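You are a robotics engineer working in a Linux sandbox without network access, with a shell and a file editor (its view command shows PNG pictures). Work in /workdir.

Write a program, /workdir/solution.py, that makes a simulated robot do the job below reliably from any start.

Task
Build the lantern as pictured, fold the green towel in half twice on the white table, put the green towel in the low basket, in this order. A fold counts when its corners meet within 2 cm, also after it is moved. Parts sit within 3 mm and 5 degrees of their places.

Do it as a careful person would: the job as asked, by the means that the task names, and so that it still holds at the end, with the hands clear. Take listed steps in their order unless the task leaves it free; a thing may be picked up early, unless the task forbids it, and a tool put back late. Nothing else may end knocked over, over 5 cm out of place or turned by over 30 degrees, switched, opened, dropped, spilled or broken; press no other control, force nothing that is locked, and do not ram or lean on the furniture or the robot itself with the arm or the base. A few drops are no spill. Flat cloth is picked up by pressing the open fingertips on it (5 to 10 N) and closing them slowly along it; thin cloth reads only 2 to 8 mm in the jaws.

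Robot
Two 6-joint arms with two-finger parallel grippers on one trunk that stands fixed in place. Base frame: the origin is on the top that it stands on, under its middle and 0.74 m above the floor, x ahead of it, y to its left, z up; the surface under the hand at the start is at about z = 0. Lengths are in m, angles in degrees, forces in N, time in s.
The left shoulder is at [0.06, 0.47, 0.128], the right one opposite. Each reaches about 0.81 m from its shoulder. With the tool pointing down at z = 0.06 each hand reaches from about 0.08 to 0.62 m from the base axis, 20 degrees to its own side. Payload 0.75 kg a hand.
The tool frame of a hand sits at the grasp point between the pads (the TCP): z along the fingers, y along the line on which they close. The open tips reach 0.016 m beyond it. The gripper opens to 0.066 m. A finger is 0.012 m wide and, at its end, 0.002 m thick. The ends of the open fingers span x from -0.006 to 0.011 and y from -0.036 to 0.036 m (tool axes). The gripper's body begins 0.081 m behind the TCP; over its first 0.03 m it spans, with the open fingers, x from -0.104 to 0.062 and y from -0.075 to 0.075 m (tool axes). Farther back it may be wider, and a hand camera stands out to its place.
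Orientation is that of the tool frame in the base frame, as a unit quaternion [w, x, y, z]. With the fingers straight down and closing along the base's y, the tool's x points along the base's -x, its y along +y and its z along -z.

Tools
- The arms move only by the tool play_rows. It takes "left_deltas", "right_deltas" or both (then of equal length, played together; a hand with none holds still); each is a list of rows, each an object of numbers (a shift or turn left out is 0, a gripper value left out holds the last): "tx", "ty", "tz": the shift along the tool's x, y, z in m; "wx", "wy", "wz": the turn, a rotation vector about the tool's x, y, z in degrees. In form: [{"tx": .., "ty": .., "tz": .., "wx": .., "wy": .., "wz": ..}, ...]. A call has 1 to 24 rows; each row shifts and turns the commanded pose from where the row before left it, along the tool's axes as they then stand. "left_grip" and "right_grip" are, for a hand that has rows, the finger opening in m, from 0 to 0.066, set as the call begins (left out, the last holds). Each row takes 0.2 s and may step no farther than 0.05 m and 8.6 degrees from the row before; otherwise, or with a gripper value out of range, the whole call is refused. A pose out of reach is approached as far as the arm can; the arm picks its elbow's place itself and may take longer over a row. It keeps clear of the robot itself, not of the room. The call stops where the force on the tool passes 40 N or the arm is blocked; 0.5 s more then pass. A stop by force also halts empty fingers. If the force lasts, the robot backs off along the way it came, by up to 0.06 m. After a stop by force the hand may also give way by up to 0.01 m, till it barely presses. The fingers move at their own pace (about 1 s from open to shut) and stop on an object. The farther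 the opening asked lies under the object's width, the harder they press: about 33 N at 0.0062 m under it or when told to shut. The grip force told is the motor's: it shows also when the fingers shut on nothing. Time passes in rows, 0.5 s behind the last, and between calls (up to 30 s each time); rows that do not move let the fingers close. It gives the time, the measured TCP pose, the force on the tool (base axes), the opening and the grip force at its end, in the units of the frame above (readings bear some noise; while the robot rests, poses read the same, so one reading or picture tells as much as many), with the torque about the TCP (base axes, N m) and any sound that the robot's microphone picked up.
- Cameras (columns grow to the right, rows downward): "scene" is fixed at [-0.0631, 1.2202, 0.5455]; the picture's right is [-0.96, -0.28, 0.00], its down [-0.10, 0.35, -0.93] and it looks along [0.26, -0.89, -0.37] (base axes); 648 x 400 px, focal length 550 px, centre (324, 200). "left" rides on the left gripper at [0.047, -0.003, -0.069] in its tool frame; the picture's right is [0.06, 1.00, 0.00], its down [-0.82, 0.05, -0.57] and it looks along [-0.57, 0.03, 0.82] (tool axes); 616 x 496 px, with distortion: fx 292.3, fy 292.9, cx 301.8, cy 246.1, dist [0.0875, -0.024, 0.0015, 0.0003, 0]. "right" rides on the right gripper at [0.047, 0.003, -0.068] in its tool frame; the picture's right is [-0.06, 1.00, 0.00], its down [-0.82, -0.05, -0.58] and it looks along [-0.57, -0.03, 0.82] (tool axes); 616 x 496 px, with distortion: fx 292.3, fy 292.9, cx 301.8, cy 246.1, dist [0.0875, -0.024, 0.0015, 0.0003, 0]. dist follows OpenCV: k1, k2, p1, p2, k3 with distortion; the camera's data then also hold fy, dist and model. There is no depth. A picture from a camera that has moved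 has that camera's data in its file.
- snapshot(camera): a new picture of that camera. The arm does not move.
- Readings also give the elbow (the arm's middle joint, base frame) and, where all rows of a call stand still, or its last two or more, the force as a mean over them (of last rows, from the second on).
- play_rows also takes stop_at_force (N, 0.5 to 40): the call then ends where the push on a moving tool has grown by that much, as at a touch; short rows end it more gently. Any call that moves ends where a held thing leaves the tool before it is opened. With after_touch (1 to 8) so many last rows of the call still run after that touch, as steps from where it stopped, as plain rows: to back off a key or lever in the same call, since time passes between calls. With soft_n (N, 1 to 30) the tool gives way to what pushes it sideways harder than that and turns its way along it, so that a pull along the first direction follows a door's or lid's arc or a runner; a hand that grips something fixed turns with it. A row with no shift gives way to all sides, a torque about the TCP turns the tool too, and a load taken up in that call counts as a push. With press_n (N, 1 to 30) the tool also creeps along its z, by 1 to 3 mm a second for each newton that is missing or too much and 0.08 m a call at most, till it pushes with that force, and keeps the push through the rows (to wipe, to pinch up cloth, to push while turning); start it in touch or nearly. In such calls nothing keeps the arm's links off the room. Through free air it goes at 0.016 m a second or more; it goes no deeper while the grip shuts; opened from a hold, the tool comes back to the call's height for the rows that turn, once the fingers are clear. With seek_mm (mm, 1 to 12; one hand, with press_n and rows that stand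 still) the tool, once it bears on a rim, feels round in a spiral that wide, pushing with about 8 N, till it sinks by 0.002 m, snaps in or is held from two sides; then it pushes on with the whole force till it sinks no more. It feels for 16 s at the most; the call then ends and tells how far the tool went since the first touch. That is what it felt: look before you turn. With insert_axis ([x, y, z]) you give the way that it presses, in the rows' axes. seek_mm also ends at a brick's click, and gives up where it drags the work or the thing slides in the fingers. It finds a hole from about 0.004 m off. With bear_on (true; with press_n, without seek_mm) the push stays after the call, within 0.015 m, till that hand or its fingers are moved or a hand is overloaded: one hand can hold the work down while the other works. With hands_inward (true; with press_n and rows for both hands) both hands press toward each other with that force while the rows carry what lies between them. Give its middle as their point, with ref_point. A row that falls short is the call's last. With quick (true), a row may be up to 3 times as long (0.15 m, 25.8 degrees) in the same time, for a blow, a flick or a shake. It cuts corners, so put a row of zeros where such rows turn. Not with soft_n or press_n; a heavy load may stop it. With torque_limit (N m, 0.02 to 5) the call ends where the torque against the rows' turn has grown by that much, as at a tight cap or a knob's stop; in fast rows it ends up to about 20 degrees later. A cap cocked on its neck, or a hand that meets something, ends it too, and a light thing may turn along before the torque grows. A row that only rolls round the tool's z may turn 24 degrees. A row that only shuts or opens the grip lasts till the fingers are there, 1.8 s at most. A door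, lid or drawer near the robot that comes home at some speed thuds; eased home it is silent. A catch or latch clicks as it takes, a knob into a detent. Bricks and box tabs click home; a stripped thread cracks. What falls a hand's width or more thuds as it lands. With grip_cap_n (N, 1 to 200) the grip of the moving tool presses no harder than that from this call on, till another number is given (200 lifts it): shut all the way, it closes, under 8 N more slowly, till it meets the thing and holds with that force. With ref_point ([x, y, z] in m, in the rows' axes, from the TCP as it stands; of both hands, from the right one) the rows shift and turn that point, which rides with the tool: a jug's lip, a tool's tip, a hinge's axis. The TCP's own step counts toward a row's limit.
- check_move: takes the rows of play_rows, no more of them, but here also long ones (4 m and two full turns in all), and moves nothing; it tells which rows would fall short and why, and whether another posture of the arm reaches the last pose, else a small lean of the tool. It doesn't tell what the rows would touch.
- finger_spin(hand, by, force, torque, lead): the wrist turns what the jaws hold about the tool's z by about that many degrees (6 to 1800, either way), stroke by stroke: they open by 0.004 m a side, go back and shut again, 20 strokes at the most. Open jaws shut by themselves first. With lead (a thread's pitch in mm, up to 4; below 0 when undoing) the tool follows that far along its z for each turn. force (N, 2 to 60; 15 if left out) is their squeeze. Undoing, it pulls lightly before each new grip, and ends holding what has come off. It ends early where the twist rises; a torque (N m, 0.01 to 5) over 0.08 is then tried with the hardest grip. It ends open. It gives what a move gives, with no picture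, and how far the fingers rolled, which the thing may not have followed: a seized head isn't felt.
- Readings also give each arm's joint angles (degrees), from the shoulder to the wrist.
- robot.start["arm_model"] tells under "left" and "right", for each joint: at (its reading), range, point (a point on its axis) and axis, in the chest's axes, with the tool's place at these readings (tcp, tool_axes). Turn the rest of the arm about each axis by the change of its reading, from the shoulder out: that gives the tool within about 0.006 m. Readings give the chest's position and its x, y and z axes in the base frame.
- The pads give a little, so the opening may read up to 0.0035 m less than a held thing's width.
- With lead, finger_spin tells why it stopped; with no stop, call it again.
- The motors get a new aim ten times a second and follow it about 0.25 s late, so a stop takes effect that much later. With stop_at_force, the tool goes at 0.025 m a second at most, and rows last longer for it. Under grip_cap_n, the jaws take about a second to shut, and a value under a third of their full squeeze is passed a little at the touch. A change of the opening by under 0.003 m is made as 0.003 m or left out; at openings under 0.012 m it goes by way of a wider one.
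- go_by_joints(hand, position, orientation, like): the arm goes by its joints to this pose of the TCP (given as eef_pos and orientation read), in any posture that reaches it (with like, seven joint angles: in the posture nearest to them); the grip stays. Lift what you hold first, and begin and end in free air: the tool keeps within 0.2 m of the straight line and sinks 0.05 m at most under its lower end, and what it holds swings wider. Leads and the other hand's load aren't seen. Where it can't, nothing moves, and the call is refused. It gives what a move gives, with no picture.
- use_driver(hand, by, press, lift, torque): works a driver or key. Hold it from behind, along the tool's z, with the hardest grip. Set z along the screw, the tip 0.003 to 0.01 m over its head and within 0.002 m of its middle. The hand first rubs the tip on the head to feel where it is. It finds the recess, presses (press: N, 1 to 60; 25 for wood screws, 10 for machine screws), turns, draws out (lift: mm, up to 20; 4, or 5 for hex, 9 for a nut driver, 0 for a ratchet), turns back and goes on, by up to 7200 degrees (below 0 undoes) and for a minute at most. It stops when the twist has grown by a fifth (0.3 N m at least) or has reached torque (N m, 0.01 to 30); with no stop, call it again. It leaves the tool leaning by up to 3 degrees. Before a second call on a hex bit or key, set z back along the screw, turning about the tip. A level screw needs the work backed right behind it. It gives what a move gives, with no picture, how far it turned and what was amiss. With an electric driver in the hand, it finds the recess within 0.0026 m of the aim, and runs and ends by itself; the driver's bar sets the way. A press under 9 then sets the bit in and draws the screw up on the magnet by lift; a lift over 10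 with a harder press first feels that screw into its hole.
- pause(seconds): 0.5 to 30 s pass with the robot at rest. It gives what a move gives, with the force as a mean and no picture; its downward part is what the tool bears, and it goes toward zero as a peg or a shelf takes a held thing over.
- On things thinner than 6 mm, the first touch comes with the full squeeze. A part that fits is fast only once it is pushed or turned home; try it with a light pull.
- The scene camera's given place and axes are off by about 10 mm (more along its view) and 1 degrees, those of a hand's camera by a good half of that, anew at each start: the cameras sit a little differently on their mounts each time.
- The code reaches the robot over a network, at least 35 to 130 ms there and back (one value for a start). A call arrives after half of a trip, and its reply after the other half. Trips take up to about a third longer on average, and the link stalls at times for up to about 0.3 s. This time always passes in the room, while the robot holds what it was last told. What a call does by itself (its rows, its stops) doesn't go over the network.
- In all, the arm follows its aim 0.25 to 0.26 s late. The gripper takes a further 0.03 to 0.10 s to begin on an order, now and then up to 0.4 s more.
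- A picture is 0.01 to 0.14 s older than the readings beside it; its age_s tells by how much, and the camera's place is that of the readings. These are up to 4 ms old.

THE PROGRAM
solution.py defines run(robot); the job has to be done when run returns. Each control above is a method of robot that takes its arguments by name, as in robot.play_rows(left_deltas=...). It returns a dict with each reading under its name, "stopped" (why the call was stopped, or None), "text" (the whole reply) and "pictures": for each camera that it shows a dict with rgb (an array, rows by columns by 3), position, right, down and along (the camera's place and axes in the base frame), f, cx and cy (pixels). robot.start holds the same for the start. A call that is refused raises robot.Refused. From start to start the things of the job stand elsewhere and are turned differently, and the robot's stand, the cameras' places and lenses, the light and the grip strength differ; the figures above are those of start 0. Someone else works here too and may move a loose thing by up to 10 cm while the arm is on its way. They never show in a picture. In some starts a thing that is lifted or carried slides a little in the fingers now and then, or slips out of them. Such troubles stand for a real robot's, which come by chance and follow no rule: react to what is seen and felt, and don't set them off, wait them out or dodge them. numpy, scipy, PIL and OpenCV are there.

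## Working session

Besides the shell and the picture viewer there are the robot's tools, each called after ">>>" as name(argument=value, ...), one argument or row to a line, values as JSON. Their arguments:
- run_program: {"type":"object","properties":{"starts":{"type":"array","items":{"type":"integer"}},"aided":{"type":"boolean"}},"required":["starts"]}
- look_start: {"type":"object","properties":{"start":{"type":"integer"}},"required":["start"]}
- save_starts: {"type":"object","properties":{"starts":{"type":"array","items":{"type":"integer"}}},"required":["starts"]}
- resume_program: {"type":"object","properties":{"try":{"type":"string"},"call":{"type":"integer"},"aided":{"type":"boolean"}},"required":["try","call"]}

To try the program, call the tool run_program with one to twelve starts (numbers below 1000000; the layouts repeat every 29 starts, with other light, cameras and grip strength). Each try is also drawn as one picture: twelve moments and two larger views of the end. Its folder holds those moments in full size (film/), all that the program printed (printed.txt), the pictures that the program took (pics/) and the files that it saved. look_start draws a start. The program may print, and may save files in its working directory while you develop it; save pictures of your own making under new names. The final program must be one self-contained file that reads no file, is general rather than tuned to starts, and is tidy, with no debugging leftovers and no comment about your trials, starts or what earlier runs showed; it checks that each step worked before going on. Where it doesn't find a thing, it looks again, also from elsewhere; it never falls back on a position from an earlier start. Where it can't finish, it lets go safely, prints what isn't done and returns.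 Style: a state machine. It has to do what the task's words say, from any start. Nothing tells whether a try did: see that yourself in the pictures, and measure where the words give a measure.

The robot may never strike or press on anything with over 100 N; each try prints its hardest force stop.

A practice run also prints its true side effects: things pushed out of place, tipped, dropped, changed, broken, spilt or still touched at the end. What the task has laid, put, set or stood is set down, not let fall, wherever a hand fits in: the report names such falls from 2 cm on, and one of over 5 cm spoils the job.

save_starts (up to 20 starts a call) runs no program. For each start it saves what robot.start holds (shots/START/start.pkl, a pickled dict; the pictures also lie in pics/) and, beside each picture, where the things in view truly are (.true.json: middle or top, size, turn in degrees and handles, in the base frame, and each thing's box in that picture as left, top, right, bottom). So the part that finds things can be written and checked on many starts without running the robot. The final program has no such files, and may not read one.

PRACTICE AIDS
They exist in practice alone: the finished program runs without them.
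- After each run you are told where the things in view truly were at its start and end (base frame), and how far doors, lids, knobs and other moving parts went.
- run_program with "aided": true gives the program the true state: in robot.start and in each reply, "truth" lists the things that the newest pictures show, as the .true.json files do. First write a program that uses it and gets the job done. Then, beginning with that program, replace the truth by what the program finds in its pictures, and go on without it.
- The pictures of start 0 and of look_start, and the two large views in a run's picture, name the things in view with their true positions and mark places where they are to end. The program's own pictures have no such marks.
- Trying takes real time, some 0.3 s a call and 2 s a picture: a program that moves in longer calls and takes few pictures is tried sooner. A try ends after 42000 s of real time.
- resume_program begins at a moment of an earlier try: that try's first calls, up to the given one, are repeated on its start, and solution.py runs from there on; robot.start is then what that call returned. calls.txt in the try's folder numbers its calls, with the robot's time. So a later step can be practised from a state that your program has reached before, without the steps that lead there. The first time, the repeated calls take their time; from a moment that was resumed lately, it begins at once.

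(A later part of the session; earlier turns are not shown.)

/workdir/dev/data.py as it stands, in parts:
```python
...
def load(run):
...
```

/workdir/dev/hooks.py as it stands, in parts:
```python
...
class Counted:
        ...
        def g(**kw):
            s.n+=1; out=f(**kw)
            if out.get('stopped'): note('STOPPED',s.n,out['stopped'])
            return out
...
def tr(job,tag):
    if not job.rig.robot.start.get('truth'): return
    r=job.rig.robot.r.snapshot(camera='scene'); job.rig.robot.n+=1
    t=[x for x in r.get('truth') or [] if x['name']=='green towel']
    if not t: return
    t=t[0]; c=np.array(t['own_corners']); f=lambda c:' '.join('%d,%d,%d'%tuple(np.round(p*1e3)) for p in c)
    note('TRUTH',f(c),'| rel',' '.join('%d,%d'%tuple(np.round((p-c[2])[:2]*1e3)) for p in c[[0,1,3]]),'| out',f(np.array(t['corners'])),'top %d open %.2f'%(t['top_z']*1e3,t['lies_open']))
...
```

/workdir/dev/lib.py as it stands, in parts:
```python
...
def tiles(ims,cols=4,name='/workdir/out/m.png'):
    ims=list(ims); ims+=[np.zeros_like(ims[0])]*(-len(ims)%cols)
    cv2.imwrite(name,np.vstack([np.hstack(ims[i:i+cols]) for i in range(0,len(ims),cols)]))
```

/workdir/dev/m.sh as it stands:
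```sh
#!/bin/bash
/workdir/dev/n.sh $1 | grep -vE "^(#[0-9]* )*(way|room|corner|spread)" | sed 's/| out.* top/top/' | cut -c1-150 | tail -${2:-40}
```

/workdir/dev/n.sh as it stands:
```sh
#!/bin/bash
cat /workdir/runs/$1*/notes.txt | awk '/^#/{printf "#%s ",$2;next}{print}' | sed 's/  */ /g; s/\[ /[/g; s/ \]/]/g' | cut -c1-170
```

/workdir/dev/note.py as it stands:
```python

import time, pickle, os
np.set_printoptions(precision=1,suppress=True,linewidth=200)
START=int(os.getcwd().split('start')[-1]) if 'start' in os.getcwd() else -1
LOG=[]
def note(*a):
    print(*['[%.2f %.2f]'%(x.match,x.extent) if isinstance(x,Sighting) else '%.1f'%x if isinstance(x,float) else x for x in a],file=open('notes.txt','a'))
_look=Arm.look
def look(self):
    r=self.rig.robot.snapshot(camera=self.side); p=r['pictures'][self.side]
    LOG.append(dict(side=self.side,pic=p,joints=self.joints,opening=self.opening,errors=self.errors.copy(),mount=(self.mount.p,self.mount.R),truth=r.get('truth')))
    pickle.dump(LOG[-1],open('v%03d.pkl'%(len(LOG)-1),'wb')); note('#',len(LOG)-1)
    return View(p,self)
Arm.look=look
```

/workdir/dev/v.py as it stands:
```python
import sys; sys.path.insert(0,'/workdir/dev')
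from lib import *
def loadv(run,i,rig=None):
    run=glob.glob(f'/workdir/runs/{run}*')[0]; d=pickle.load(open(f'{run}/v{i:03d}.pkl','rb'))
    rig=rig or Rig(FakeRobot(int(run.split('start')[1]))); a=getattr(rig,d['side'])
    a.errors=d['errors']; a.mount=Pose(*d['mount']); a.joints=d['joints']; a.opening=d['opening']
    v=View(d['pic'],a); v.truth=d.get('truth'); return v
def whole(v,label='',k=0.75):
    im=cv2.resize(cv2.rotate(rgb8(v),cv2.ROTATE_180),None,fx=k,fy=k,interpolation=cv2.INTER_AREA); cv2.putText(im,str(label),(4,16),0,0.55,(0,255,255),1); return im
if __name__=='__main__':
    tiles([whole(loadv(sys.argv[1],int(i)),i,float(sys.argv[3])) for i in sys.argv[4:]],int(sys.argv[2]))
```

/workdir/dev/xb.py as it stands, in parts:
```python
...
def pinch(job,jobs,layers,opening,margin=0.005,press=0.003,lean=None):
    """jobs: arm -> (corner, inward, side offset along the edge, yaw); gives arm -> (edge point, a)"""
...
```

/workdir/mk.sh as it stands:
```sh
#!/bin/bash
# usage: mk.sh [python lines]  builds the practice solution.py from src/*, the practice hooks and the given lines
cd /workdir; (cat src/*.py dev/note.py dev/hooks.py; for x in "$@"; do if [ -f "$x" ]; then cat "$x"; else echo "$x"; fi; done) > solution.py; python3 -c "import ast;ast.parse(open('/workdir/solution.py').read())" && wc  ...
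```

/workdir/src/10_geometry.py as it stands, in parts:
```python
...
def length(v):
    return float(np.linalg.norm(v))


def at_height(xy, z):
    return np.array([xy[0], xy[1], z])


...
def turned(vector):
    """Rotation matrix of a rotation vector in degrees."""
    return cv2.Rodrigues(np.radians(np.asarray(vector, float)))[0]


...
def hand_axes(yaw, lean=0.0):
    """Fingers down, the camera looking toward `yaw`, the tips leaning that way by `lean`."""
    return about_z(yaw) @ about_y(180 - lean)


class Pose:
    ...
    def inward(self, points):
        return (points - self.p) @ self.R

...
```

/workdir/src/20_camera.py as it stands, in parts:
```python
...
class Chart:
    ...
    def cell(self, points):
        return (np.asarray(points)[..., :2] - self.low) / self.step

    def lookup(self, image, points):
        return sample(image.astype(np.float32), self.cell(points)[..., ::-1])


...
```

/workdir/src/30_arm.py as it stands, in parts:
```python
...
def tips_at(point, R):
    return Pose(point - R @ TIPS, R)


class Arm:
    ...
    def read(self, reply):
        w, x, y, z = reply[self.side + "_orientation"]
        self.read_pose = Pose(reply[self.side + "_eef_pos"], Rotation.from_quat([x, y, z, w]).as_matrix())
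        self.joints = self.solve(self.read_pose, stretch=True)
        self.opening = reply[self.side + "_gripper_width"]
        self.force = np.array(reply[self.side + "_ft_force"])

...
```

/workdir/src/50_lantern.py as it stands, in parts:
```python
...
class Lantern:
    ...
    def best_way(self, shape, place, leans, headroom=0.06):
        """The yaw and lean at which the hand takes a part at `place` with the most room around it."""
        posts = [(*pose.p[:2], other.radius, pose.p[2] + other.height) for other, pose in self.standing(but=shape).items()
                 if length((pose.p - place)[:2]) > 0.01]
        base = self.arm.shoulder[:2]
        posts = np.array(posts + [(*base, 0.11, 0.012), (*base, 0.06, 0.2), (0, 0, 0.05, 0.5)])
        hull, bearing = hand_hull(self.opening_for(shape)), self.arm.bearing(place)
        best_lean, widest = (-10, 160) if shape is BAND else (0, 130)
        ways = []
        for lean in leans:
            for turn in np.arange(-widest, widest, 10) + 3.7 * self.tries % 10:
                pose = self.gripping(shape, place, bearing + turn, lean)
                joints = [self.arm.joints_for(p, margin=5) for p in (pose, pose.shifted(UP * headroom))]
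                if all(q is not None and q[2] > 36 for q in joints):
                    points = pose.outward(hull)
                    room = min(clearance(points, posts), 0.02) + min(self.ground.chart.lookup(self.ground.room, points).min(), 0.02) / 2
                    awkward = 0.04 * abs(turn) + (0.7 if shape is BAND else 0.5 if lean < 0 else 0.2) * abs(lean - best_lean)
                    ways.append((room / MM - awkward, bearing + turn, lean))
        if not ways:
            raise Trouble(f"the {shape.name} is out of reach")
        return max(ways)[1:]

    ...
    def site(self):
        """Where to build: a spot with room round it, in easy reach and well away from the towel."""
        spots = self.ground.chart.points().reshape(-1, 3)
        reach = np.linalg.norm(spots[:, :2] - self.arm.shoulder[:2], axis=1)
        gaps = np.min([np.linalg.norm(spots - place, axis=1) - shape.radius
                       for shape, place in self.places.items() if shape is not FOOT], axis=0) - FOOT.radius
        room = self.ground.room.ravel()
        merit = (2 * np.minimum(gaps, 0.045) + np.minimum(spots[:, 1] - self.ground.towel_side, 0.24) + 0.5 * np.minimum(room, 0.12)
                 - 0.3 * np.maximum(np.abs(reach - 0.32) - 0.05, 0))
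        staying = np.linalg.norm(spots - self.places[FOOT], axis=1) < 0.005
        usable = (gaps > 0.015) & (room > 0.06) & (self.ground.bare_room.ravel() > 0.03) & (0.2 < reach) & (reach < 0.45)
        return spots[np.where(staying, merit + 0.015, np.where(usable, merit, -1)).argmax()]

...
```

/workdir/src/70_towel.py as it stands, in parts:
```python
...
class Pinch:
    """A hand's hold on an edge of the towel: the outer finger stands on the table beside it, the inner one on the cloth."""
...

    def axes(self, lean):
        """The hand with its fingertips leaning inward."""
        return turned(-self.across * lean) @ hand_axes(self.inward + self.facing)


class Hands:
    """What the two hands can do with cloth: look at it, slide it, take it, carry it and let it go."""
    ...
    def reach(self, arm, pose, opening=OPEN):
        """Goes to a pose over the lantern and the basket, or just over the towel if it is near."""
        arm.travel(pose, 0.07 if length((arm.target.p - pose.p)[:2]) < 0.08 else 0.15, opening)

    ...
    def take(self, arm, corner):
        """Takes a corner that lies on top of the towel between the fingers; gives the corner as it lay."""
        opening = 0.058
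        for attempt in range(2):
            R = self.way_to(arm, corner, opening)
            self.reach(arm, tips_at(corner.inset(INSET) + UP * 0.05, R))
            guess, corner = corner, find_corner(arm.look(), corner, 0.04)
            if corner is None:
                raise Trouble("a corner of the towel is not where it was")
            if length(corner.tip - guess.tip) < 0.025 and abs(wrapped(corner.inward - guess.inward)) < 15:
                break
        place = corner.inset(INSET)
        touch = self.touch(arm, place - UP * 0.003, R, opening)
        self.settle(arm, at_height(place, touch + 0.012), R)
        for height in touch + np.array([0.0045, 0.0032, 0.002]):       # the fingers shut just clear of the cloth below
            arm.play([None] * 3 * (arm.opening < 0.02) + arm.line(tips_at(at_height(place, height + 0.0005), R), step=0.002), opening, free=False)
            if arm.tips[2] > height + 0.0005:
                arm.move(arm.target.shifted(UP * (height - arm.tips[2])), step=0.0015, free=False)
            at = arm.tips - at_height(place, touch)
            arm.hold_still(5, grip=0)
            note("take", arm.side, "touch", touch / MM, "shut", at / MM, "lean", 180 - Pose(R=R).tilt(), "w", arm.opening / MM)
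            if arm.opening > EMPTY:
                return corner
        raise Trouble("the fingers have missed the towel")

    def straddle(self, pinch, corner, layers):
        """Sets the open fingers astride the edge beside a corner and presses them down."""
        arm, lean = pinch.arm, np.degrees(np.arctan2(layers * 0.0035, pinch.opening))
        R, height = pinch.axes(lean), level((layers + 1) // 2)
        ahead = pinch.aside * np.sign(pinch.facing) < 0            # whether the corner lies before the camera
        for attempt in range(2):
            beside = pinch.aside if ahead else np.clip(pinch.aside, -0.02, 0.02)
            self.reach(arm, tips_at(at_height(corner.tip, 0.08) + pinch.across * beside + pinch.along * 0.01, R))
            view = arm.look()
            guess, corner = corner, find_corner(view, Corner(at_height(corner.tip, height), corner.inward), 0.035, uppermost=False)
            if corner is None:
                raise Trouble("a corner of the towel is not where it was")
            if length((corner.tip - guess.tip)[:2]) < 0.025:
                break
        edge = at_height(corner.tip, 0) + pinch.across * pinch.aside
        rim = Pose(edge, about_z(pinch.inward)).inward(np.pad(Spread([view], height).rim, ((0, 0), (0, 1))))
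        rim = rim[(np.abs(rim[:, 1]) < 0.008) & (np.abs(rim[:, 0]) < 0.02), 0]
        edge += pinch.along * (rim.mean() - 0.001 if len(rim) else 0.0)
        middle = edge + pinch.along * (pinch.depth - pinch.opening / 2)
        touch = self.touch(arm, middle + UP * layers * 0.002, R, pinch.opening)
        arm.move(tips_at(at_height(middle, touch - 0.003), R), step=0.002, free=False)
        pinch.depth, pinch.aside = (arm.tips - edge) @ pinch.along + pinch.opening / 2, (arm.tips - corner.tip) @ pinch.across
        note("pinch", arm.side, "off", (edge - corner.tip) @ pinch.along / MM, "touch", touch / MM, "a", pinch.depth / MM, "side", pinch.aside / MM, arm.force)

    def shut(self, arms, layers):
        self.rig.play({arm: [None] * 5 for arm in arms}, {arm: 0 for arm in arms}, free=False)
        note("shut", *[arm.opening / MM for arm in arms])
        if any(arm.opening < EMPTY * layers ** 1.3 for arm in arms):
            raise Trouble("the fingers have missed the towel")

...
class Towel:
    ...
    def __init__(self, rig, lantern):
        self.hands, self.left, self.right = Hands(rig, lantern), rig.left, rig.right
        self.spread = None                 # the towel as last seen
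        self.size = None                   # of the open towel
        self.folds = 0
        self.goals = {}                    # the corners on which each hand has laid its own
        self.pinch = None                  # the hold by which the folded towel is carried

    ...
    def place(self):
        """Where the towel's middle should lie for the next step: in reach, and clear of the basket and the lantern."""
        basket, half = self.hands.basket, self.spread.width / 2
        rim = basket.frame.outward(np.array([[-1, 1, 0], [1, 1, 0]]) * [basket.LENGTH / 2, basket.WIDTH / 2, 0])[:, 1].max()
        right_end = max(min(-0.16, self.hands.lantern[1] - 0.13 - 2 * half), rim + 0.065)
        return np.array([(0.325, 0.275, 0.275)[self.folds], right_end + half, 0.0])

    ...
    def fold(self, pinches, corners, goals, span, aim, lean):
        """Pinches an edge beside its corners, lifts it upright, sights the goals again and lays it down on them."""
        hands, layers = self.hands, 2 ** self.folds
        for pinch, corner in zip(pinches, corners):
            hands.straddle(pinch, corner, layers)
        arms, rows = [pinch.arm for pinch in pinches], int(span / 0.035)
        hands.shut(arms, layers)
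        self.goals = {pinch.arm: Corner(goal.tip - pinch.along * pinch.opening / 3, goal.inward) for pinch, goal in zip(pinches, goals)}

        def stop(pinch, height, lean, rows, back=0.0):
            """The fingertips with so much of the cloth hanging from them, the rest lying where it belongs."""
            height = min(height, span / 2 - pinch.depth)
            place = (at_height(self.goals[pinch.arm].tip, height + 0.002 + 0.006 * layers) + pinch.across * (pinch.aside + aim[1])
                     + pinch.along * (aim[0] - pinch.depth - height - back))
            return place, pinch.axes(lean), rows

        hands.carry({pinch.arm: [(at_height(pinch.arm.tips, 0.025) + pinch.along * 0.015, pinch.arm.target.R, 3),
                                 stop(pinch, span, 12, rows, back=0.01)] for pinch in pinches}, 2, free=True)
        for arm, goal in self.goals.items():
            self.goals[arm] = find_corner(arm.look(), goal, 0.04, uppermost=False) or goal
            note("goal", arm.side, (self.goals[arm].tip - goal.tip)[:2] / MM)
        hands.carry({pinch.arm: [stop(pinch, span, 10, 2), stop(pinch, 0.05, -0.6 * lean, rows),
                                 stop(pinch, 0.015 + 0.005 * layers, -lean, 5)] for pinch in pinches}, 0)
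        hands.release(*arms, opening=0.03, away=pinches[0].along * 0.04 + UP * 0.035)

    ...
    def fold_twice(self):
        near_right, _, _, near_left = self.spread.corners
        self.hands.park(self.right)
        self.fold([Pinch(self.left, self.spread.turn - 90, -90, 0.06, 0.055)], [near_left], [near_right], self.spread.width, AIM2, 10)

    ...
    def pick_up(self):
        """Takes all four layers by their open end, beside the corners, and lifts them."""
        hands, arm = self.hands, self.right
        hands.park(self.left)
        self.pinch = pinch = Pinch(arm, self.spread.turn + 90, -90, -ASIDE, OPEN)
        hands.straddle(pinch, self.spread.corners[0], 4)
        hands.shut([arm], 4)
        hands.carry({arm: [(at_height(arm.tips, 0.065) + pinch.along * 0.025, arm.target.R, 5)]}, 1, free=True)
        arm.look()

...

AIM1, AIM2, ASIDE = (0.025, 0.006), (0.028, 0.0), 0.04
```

>>> resume_program(
  try="068_start120",
  call=193,
  aided=true,
)

```text
start 120: the program ran to its end; ended at 644 s after 189 calls; force stops 1, the hardest at 48 N; side effects: none; picture: runs/073_start120/film.png
truly, at the start (base frame, m): lantern foot middle [0.289, 0.175, 0.015], turned -179.0 degrees; lantern cup middle [0.455, 0.324, 0.007], turned 58.0 degrees; lantern tealight middle [0.44, 0.204, 0.009], turned 66.0 degrees; lantern glass middle [0.55, 0.311, 0.035], turned 105.0 degrees; lantern band middle [0.069, 0.245, 0.008], turned 104.0 degrees; lantern crown middle [0.239, 0.35, 0.013], turned -5.0 degrees; green towel middle [0.405, -0.105, 0.004], its own corners [[0.269, -0.337, 0.003], [0.411, -0.214, 0.008], [0.526, 0.136, 0.003], [0.437, -0.046, 0.008]], 81% lying open; white table top [0.35, -0.1, 0.0], turned -90.0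 degrees; laundry powder box middle [0.7, 0.25, 0.118], turned -90.0 degrees; leaflet middle [0.66, -0.116, 0.133], turned -89.0 degrees; parts bin middle [0.65, 0.46, 0.063], turned -90.0 degrees
truly, at the end (base frame, m): lantern foot middle [0.33, 0.428, 0.015], turned -132.0 degrees; lantern glass middle [0.331, 0.428, 0.059], turned 73.0 degrees; lantern band middle [0.332, 0.428, 0.032], turned -178.0 degrees; lantern crown middle [0.331, 0.429, 0.1], turned -11.0 degrees; green towel middle [0.448, -0.46, 0.019], its own corners [[0.518, -0.379, 0.043], [0.343, -0.383, 0.007], [0.313, -0.404, 0.007], [0.33, -0.415, 0.015]], 28% lying open; white table top [0.35, -0.1, 0.0], turned -90.0 degrees; low basket top [0.455, -0.468, 0.004], turned -91.0 degrees; low basket middle [0.455, -0.468, 0.034], turned -91.0 degrees; parts bin middle [0.395, -0.66, 0.063], turned -90.0 degrees; lid middle [0.7, -0.45, 0.249], turned -90.0 degrees; fabric softener middle [0.7, -0.45, 0.132], turned -90.0 degrees; parts bin middle [0.65, -0.66, 0.063], turned -90.0 degrees
fold_twice: stopped in row 1 (left hand): the force on the tool passed its limit at 48 N (the readings are from after the stop)
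```

```bash
cd /workdir && dev/m.sh 073 70
```

```text
== open_flap call 193 real 0
take left touch 9.0 shut [-0.5 -0. 3.6] lean 15.0 w 0.0
take left touch 9.0 shut [0.3 0.5 1.5] lean 15.0 w 4.8
carried [-0.7 0.7 -1.2] 4.7
TRUTH 270,-337,3 411,-211,8 520,140,3 227,113,8 | rel -250,-477 -109,-351 -293,-27 top 18 open 0.93
== look_at_towel call 215 real 73
== open_flap call 228 real 91
take right touch 6.0 shut [0. 0.5 4.] lean 0.0 w 3.5
carried [-0.5 0.6 0.3] 3.4
TRUTH 287,-341,3 575,-311,10 521,138,4 227,112,7 | rel -234,-479 54,-449 -294,-26 top 10 open 0.99
== look_at_towel call 245 real 142
== slide_towel call 255 real 154
slid left 0 [317.8 83.5 0.] [-58.6 178.9 0.] -6.5 [2.8 -6.4 3.] [4.5 -5.6 7.5]
TRUTH 184,-161,3 475,-165,10 469,290,4 173,296,8 | rel -285,-451 6,-455 -296,6 top 10 open 1.00
== look_at_towel call 268 real 185
== fold_once call 276 real 195
pinch right off 0.1 touch 4.3 a 40.0 side -18.7 [-0.6 -0.8 8.3]
pinch left off -1.9 touch 1.1 a 39.4 side 18.7 [0.5 -0.2 10.1]
shut 5.9 4.0
carried [0.1 0.7 -1.1] [0. -2. -1.5] 2.9 3.9
goal right [1. -1.]
goal left [-4. -3.]
carried [1.6 -1.6 0.7] [0.8 0.7 1.] 2.7 3.9
TRUTH 204,-163,3 207,-170,6 184,283,11 191,295,3 | rel 20,-446 23,-453 7,12 top 21 open 0.51
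== check_half call 301 real 279
misfit right [3. 0.] [8. -7.]
misfit left [-4. -10.] [-2. -9.]
== look_at_towel call 305 real 285
== fold_twice call 311 real 293
pinch left off 2.1 touch 3.3 a 50.9 side 60.6 [-4.8 4.4 24.9]
STOPPED 322 stopped in row 1 (left hand): the force on the tool passed its limit at 48 N (the readings are from after the stop); the commanded pose is
TROUBLE stopped in row 1 (left hand): the force on the tool passed its limit at 48 N (the readings are from after the stop)
TRUTH 200,-147,3 204,-153,6 194,296,18 204,294,3 | rel 6,-443 10,-449 10,-2 top 29 open 0.49
== let_go call 323 real 315
TRUTH 200,-142,3 203,-148,6 186,300,10 195,307,3 | rel 14,-442 17,-448 9,7 top 21 open 0.50
== look_at_towel call 326 real 322
== fold_twice call 331 real 329
pinch left off -4.0 touch 3.4 a 50.4 side 59.5 [-2.9 3.5 20.]
shut 11.6
carried [-1.7 1.4 0.5] 9.7
goal left [1. -4.]
carried [0.6 -0.2 1.] 7.2
TRUTH 197,-129,3 200,-136,6 221,-151,16 226,-132,22 | rel -24,22 -21,15 5,19 top 45 open 0.28
== check_quarter call 348 real 395
misfit right [19. 0.] [11. 4.]
== look_at_towel call 352 real 404
== pick_up_towel call 358 real 413
pinch right off -4.5 touch 8.9 a 62.0 side -40.6 [0. -0.2 11.8]
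shut 10.8
carried [0.5 -1.8 -2.2] 9.4
#31 TRUTH 206,-118,65 212,-116,78 220,-107,83 230,-107,96 | rel -14,-11 -8,-9 10,0 top 98 open 0.23
== lay_in_basket call 370 real 469
carried [-0.6 -1.9 -3.1] 8.7
#32 basket [443. -381. 0.] 0.0 [3. 27. 30.1 41.4]
carried [1.3 3.6 1.1] 8.7
TRUTH 518,-379,43 343,-383,7 313,-404,7 330,-415,15 | rel 205,25 30,21 17,-11 top 43 open 0.28
== check_basket call 379 real 583
#33 == end None call 382 real 589
```

```bash
cd /workdir && dev/n.sh 073 | grep -E "^#" | cut -c1-90 | tail -16; python3 dev/v.py 073 3 0.6 24 25 26 27 30 31 32 33
```

```text
#15 corner [469.1 291.1] 273.0 180.0 0.99 1.00
#16 corner [199.8 -163.1] 458.0 365.0 0.97 0.97
#17 corner [186.9 293.2] 359.5 269.5 1.00 1.00
#18 corner [207.8 -170.1] 450.5 369.5 0.82 0.84
#19 corner [184.9 284.2] 362.5 266.5 0.83 0.59
#20 #21 spread 1 703.7 [268. 75.] 3.9 [208. -172.2] [346.2 -158.] [334. 332.2] [183.7 298.
#22 corner [176.7 291.] 364.0 268.0 0.80 0.84
#23 #24 spread 1 676.4 [267. 87.5] 3.2 [204. -150.2] [342.2 -140.] [333.9 336.3] [187.7 30
#25 corner [177.7 299.9] 368.0 269.0 0.76 0.93
#26 corner [204. -135.9] 459.0 366.0 0.97 0.98
#27 corner [215. -131.9] 457.5 370.5 0.82 0.86
#28 #29 spread 2 373.4 [272.7 -29.6] 4.2 [188.5 -163.] [370.5 -129.7] [339.9 86.3] [191.9 
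#30 corner [202.5 -149.] 464.0 359.0 0.78 0.68
#31 TRUTH 206,-118,65 212,-116,78 220,-107,83 230,-107,96 | rel -14,-11 -8,-9 10,0 | out 1
#32 basket [443. -381. 0.] 0.0 [3. 27. 30.1 41.4]
#33 == end None call 382 real 589
```

View /workdir/out/m.png

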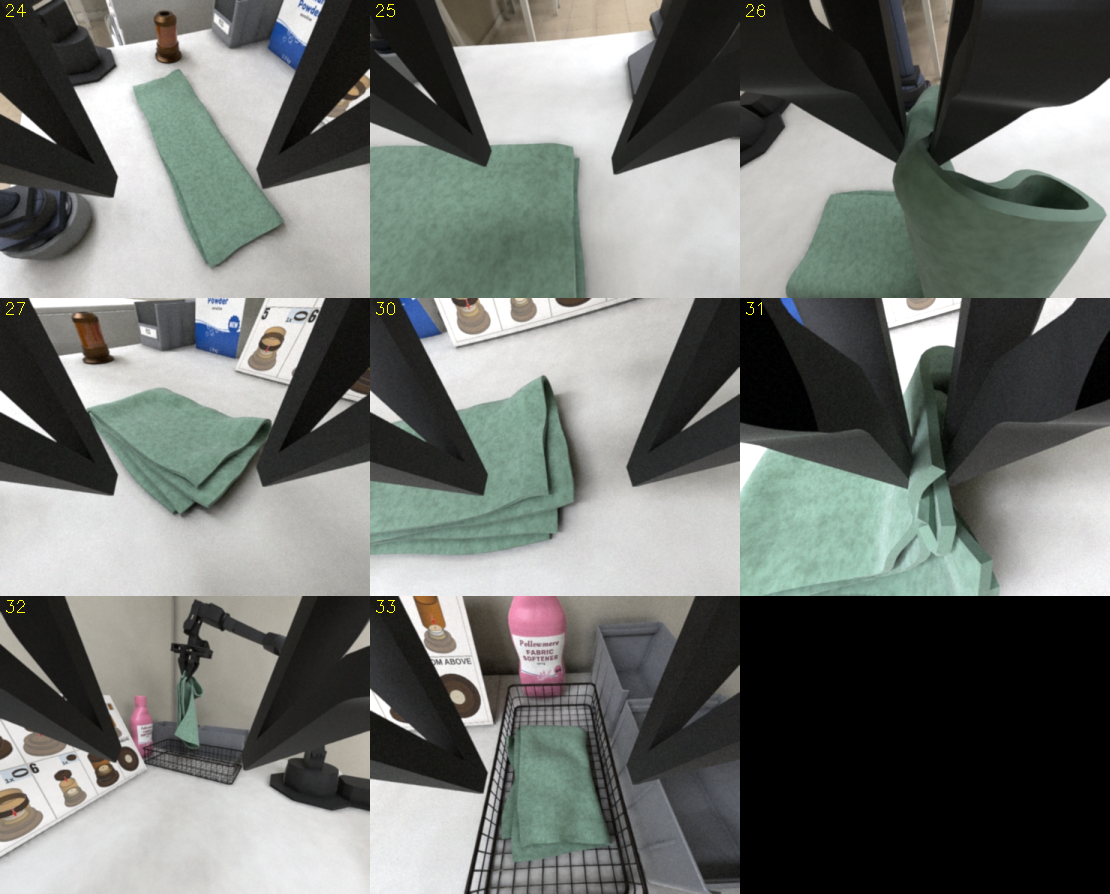

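```bash
cd /workdir && dev/n.sh 068_start115 | sed -n '/pick band/,$p' | cut -c1-130 | head -50; for d in runs/068* runs/031*; do grep -h "^foot" $d/notes.txt | tail -1 | cut -c1-30; done | tr -s ' ' | paste -sd' '
```

```text
#40 pick band -54.0 -10 [542.8 269.2 -0.5] [0.75 0.75]
#41 pick band -54.0 -10 [542.6 269.2 -0.5] [0.73 0.71]
gripped 65.1 [0.1 -1.9 -0.2] [-9.2 4.8 -0.9]
#42 held [-16.2 0.1 16.3] [-0.2 0.5] [0.98 0.87] 65.1
== fit_part call 134 real 265
#43 held [-16.3 0.1 16.5] [0.3 0.7] [0.91 0.75] 65.1
foot [459.4 487.8 1.4] [0.95 0.51]
#44 held [-16.2 0.1 16.4] [-0.3 0.2] [0.93 0.77] 65.1
foot [459.6 487.9 0.8] [0.97 0.51]
glass [458.8 488.9 94.8] [0.88 0.41]
peck [-0.1 0.4 -4.1] [2.2 -0.5 3.5]
down [13.1 0.9 24.] [-10.4 -1. 31.6] 64.0
#45 held [-19.4 -0. 18.1] [0.6 -5.2] [0.78 0.65] 64.0
foot [464.2 486.3 0.6] [0.98 0.52]
glass [464.7 486.2 94.6] [0.82 0.49]
peck [0.2 0.2 -4.7] [0.9 0.2 2.2]
down [12.4 0.4 22.3] [-9.2 -2.3 34.6] 63.6
#46 TROUBLE the band is not held as it should be
== put_back call 148 real 320
STOPPED 149 stopped in row 1 (left hand): the held thing left the tool; the commanded pose is now the measured one
TROUBLE stopped in row 1 (left hand): the held thing left the tool
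== put_back call 149 real 321
== check_part call 152 real 326
#47 foot [469.5 485.7 -0.1] [1.00 0.60]
band 23.545795 28.929255
TROUBLE the band does not sit in its place
== put_back call 154 real 329
== pick_part call 158 real 334
#48 #49 #50 #51 #52 #53 #54 #55 #56 #57 #58 #59 #60 #61 #62 #63 #64 #65 #66 #67 #68 TROUBLE the band is not in sight
== put_back call 200 real 393
== pick_part call 203 real 397
#69 #70 #71 #72 #73 #74 #75 #76 #77 #78 #79 #80 #81 #82 #83 #84 #85 #86 #87 #88 #89 TROUBLE the band is not in sight
== put_back call 246 real 456
== pick_part call 249 real 459
#90 #91 #92 #93 #94 #95 #96 #97 #98 #99 #100 #101 #102 #103 #104 #105 #106 #107 #108 #109 #110 TROUBLE the band is not in sight
== put_back call 292 real 517
== pick_part call 295 real 520
#111 #112 #113 #114 #115 #116 #117 #118 #119 #120 #121 #122 #123 #124 #125 #126 #127 #128 #129 #130 #131 TROUBLE the band is not i
== put_back call 338 real 580
== pick_part call 341 real 584
#132 #133 #134 #135 #136 #137 #138 #139 #140 #141 #142 #143 #144 #145 #146 #147 #148 #149 #150 #151 #152 TROUBLE the band is not i
== put_back call 384 real 643
== pick_part call 387 real 647
#153 #154 #155 #156 #157 #158 #159 #160 #161 #162 #163 #164 #165 #166 #167 #168 #169 #170 #171 #172 #173 TROUBLE the band is not i
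== put_back call 430 real 705
== pick_part call 433 real 709
#174 #175 #176 #177 #178 #179 #180 #181 #182 #183 #184 #185 #186 #187 #188 #189 #190 #191 #192 #193 #194 TROUBLE the band is not i
== put_back call 476 real 767
== pick_part call 479 real 771
#195 #196 #197 #198 #199 #200 #201 #202 #203 #204 #205 #206 #207 #208 #209 #210 #211 #212 #213 #214 #215 TROUBLE the band is not i
foot [432.4 457.7 -0.8] [0.96 foot [469.5 485.7 -0.1] [1.00 foot [431.5 452.1 -1.2] [1.00 foot [331.6 433.2 -0.2] [0.99 foot [436.9 487.7 -0.1] [1.00 foot [404.1 434.5 0.4] [0.98 foot [330.3 428.2 0.6] [1.00 foot [433.8 468.9 -0.9] [0.96 foot [390.3 438.5 0. ] [0.98 foot [322.5 404.8 1.3] [0.98 foot [391.4 463.6 0. ] [1.00 foot [399.6 553.8 -0.9] [0.97 foot [311. 401.9 -0.5] [0.98 foot [325. 368.8 -1.5] [0.96 foot [319.3 432.1 -1.1] [1.00 foot [330.5 432.1 -0.3] [1.00
```

View /workdir/runs/068_start115/film.png

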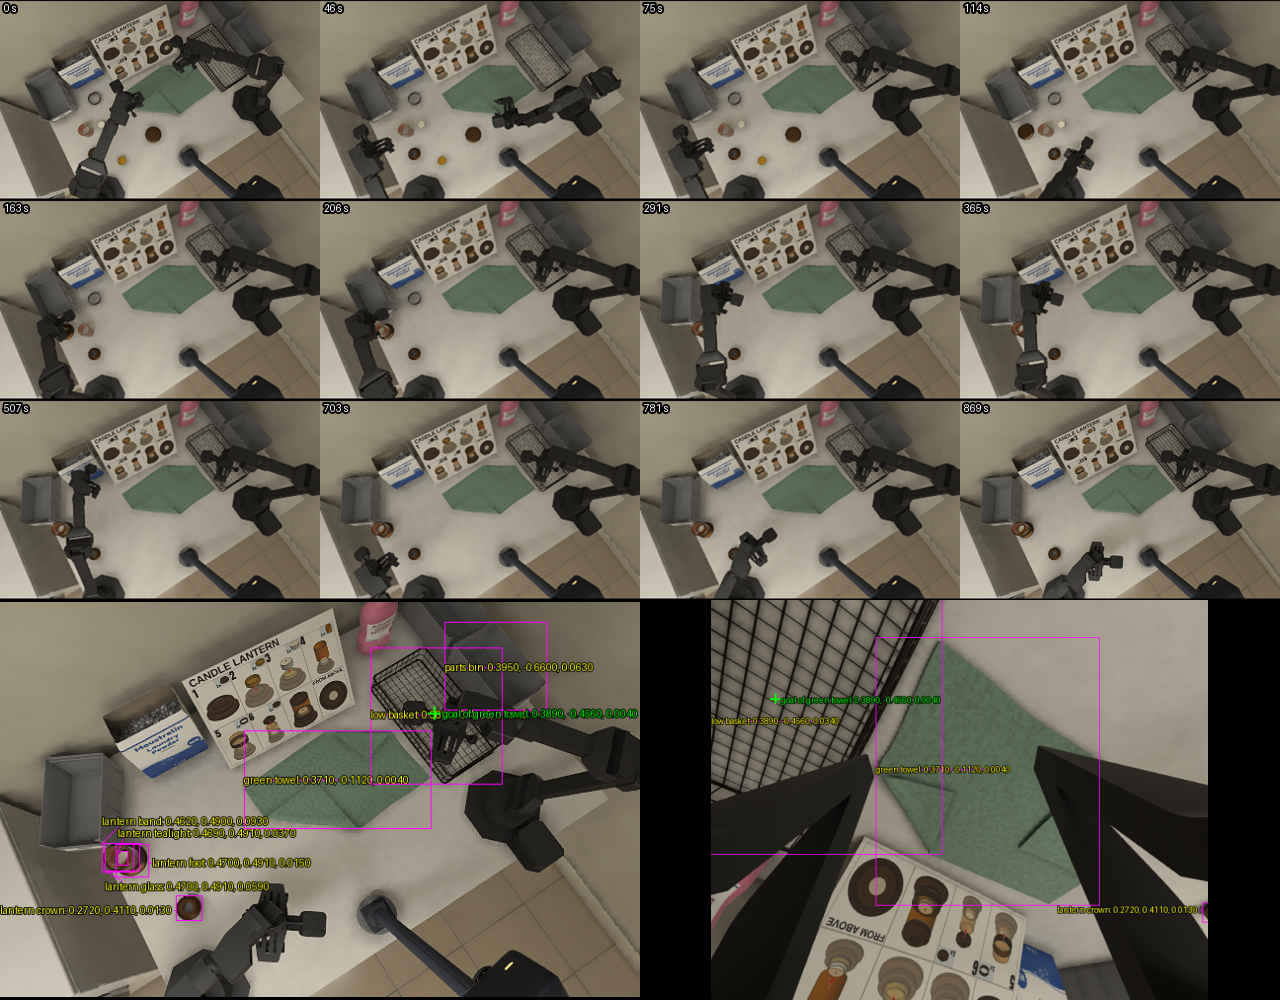

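```bash
cd /workdir && cat dev/lib.py | head -30; cat > dev/gm.py <<'EOF'
import sys; sys.path.insert(0,'/workdir/dev')
from lib import *
import glob
def loadck(run,n=None,k=None):
    d=glob.glob('/workdir/runs/%s*'%run)[0]; f='%s/ck%03d.pkl'%(d,n) if n is not None else sorted(glob.glob(d+'/ck*.pkl'))[k]
    class U(pickle.Unpickler):
        def persistent_load(s,p): return {'robot':lambda:None,'shape':lambda:globals()[p[1].upper()],'none':lambda:None,'class':lambda:globals()[p[1]]}[p[0]]()
    return U(open(f,'rb')).load()
if __name__=='__main__':
    ims=[]
    for run in sys.argv[1:]:
        job=loadck(run,k=1); L=job.lantern; g=L.ground
        im=np.dstack([np.clip(128+g.room*1000,0,255)]*3).astype(np.uint8); im[g.room<0]=(200,0,0); im[(g.bare_room==0)&(g.room>0)]=(0,0,160)
        im=cv2.resize(im,None,fx=2,fy=2,interpolation=cv2.INTER_NEAREST)
        for s,p in L.places.items(): cv2.circle(im,tuple(np.int32(g.chart.cell(p)[::-1]*2)),int(s.radius*400),(255,160,0),1)
        p=L.site(); cv2.circle(im,tuple(np.int32(g.chart.cell(p)[::-1]*2)),18,(0,200,0),2); print(run,p[:2]*1000,g.towel_side)
        ims.append(np.ascontiguousarray(im[::-1,::-1][:320,:300]))
    tiles(ims,4)
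EOF
python3 dev/gm.py 068_start114 068_start115 068_start116 068_start117 068_start118 068_start119 068_start120 068_start121
```

```text
"""Loads src/* as a module-like namespace for offline work."""
import glob,pickle,sys,numpy as np
for _f in sorted(glob.glob('/workdir/src/*.py')):
    exec(compile(open(_f).read(),_f,'exec'),globals())
np.set_printoptions(precision=2,suppress=True,linewidth=200)
class FakeRobot:
    def __init__(s,n): s.start=pickle.load(open(f'/workdir/shots/{n%29}/start.pkl','rb'))
def rgb8(v,gain=0.8): return np.ascontiguousarray((np.clip(v.light*gain,0,1)**(1/2.2)*255).astype(np.uint8)[...,::-1])
def overlay(v,items,others=None,zoom=3,size=None):
    """items: [(shape,pose)] -> rotated crop round the first"""
    im=cv2.resize(rgb8(v),None,fx=zoom,fy=zoom,interpolation=cv2.INTER_CUBIC); box=None
    for sh,p in items:
        o=Outline(v,sh,p,{k:q for k,q in (others or {}).items() if k is not sh}); ok=v.shows(o.pixels)
        for q,k in zip(o.pixels,ok): cv2.circle(im,tuple(np.int32((q+0.5)*zoom*8-4)),8,(0,255,0) if k else (255,0,0),-1,cv2.LINE_AA,3)
        if box is None: box=(o.pixels.min(0)+o.pixels.max(0))/2; half=size or max(60,int(np.ptp(o.pixels,axis=0).max()*0.65))
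    c=cv2.getRectSubPix(im,(2*half*zoom,2*half*zoom),tuple(map(float,box*zoom)))
    return cv2.resize(cv2.rotate(c,cv2.ROTATE_180),(400,400),interpolation=cv2.INTER_AREA)
def tiles(ims,cols=4,name='/workdir/out/m.png'):
    ims=list(ims); ims+=[np.zeros_like(ims[0])]*(-len(ims)%cols)
    cv2.imwrite(name,np.vstack([np.hstack(ims[i:i+cols]) for i in range(0,len(ims),cols)]))
068_start114 [430. 460.] 0.135
068_start115 [460. 490.] 0.12
068_start116 [430. 455.] 0.12
068_start117 [330. 435.] 0.14
068_start118 [435. 490.] 0.15999999999999998
068_start119 [405. 435.] 0.125
068_start120 [330. 430.] 0.13
068_start121 [435. 470.] 0.22999999999999998
```

View /workdir/out/m.png

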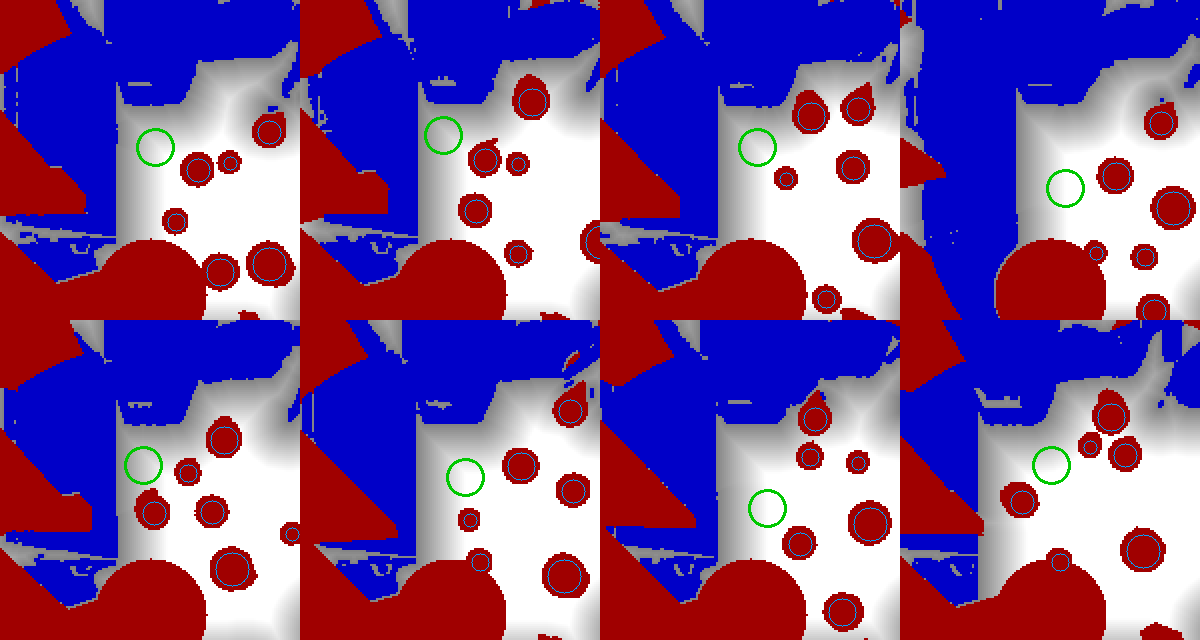

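```bash
cd /workdir && python3 - <<'EOF'
def sub(f,a,b):
    s=open(f).read(); assert s.count(a)==1,(f,a,s.count(a)); open(f,'w').write(s.replace(a,b))
f='src/50_lantern.py'
sub(f,"min(self.ground.chart.lookup(self.ground.room, points).min(), 0.02) / 2","min(self.ground.chart.lookup(self.ground.room, points).min(), 0.01)")
sub(f,"""np.minimum(spots[:, 1] - self.ground.towel_side, 0.24) + 0.5 * np.minimum(room, 0.12)""","""np.minimum(spots[:, 1] - self.ground.towel_side, 0.29) + np.minimum(room, 0.12)""")
sub(f,"(room > 0.06)","(room > 0.07)")
f='src/70_towel.py'
sub(f,"at_height(middle, touch - 0.003)","at_height(middle, touch - 0.006 * length((middle - arm.shoulder)[:2]))")
sub(f,"""        ahead = pinch.aside * np.sign(pinch.facing) < 0            # whether the corner lies before the camera
        for attempt in range(2):
            beside = pinch.aside if ahead else np.clip(pinch.aside, -0.02, 0.02)
            self.reach(arm, tips_at(at_height(corner.tip, 0.08) + pinch.across * beside + pinch.along * 0.01, R))
""","""        for attempt in range(2):
            self.reach(arm, tips_at(at_height(corner.tip, 0.08) + pinch.across * np.clip(pinch.aside, -0.02, 0.02) + pinch.along * 0.01, R))
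""")
sub(f,"Pinch(self.left, self.spread.turn - 90, -90, 0.06, 0.055)","Pinch(self.left, self.spread.turn - 90, 90, 0.06, 0.055)")
sub(f,'''    def axes(self, lean):
        """The hand with its fingertips leaning inward."""
        return turned(-self.across * lean) @ hand_axes(self.inward + self.facing)
''','''    def axes(self, lean, nod=0.0):
        """The hand with its fingertips leaning inward, and by `nod` along the edge toward the camera."""
        return turned(-self.across * lean) @ hand_axes(self.inward + self.facing, -nod)
''')
sub(f,"def stop(pinch, height, lean, rows, back=0.0):","def stop(pinch, height, lean, rows, back=0.0, nod=0.0):")
sub(f,"return place, pinch.axes(lean), rows","return place, pinch.axes(lean, nod), rows")
sub(f,"stop(pinch, span, 12, rows, back=0.01)]","stop(pinch, span, 12, rows, 0.01, 12 * (layers - 1))]")
sub(f,"self.hands.lantern[1] - 0.13 - 2 * half","self.hands.lantern[1] - 0.11 - 2 * half")
sub(f,"AIM1, AIM2, ASIDE = (0.025, 0.006), (0.028, 0.0), 0.04","AIM1, AIM2, ASIDE = (0.024, 0.007), (0.022, 0.0), 0.04")
sub(f,"""        hands.shut(arms, layers)
""","""        hands.shut(arms, layers); tr(self, '')
""")
sub(f,"""        hands.shut([arm], 4)
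""","""        hands.shut([arm], 4); tr(self, '')
""")
sub(f,"self.hands, self.left, self.right = Hands(rig, lantern), rig.left, rig.right","self.hands, self.left, self.right = Hands(rig, lantern), rig.left, rig.right; self.rig = rig")
EOF
cat > dev/st.py <<'EOF'
import sys,glob,re
import numpy as np
# one line per step: corner misfits (c1,c2,c3 against c0), and the grips
for d in sorted(glob.glob('/workdir/runs/%s*'%sys.argv[1])):
    st=''; out=[]; ws=[]; last=None
    def flush():
        global ws,last
        if last is None: return
        c,top=last; f=lambda v:'%d,%d'%tuple(v[:2])
        if st in('fold_once','mend_half'): t='1-0 %s 2-3 %s'%(f(c[1]-c[0]),f(c[2]-c[3]))
        elif st in('open_flap','slide_towel','let_go'): t=None
        else: t=' '.join(f(c[i]-c[0]) for i in (1,2,3))+' MAX %d'%max(np.linalg.norm((a-b)[:2]) for a in c for b in c)
        out.append('\n   %s@%s %s | %s top %s'%(st,call,' '.join(ws),t,top) if t else ' %s(%s)'%(st[:4],' '.join(ws+[top]))); ws=[]; last=None
    for l in open(d+'/notes.txt'):
        l=re.sub(' +',' ',l).replace('[ ','[').replace(' ]',']'); w=l.split()
        if l.startswith('=='): flush(); st=w[1]; call=w[-3]
        elif l.startswith('take'): ws.append(w[1][0]+w[-1])
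        elif l.startswith('shut'): ws.append('w'+'/'.join(w[1:]))
        elif l.startswith('pinch'): ws.append('F%.0f'%float(w[-1].strip(']')))
        elif l.startswith('goal'): ws.append('g'+','.join(w[2:]).replace('.','').strip('[]'))
        elif l.startswith('TROUBLE'):
            if any(k in st for k in ('flap','towel','fold','half','quart','basket')): ws.append('!'+l[8:40].strip()+'!')
            else: out.append('!')
        elif l.startswith('misfit'): out.append('  seen'+l[l.index('['):].strip().replace('.',''))
        elif l.startswith('TRUTH'): last=np.array([list(map(int,p.split(','))) for p in w[1:5]]),l.split('top ')[1].split()[0]
    flush(); print(d.split('_')[-1],''.join(out),'END',st)
EOF
python3 dev/st.py 073; python3 dev/gm.py 068_start114 068_start115 068_start116 068_start117 068_start118 068_start119 068_start120 068_start121 031_start10{4,5,6,7,8,9} 031_start110 031_start101 | paste -sd' '; ./mk.sh
```

```text
start120  open(l0.0 l4.8 18) open(r3.5 10) slid(10)
   fold_once@276 F8 F10 w5.9/4.0 g1,-1 g-4,-3 | 1-0 3,-7 2-3 -7,-12 top 21  seen[3 0] [8 -7]  seen[-4 -10] [-2 -9]
   fold_twice@311 F25 !stopped in row 1 (left hand): th! | 4,-6 -6,443 4,441 MAX 449 top 29 let_(21)
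   fold_twice@331 F20 w11.6 g1,-4 | 3,-7 24,-22 29,-3 MAX 32 top 45  seen[19 0] [11 4]
   pick_up_towel@358 F12 w10.8 | 6,2 14,11 24,11 MAX 26 top 98
   lay_in_basket@370  | -175,-4 -205,-25 -188,-36 MAX 206 top 43 END end
068_start114 [430. 460.] 0.135 068_start115 [465. 480.] 0.12 068_start116 [430. 455.] 0.12 068_start117 [330. 435.] 0.14 068_start118 [445. 485.] 0.15999999999999998 068_start119 [405. 435.] 0.125 068_start120 [330. 430.] 0.13 068_start121 [460. 580.] 0.22999999999999998 031_start104 [325. 405.] 0.10499999999999998 031_start105 [390. 465.] 0.22499999999999998 031_start106 [415. 605.] 0.315 031_start107 [310. 405.] 0.125 031_start108 [325. 405.] 0.11499999999999999 031_start109 [320. 435.] 0.11499999999999999 031_start110 [330. 435.] 0.14500000000000002 031_start101 [390. 440.] 0.13
2010 solution.py
```

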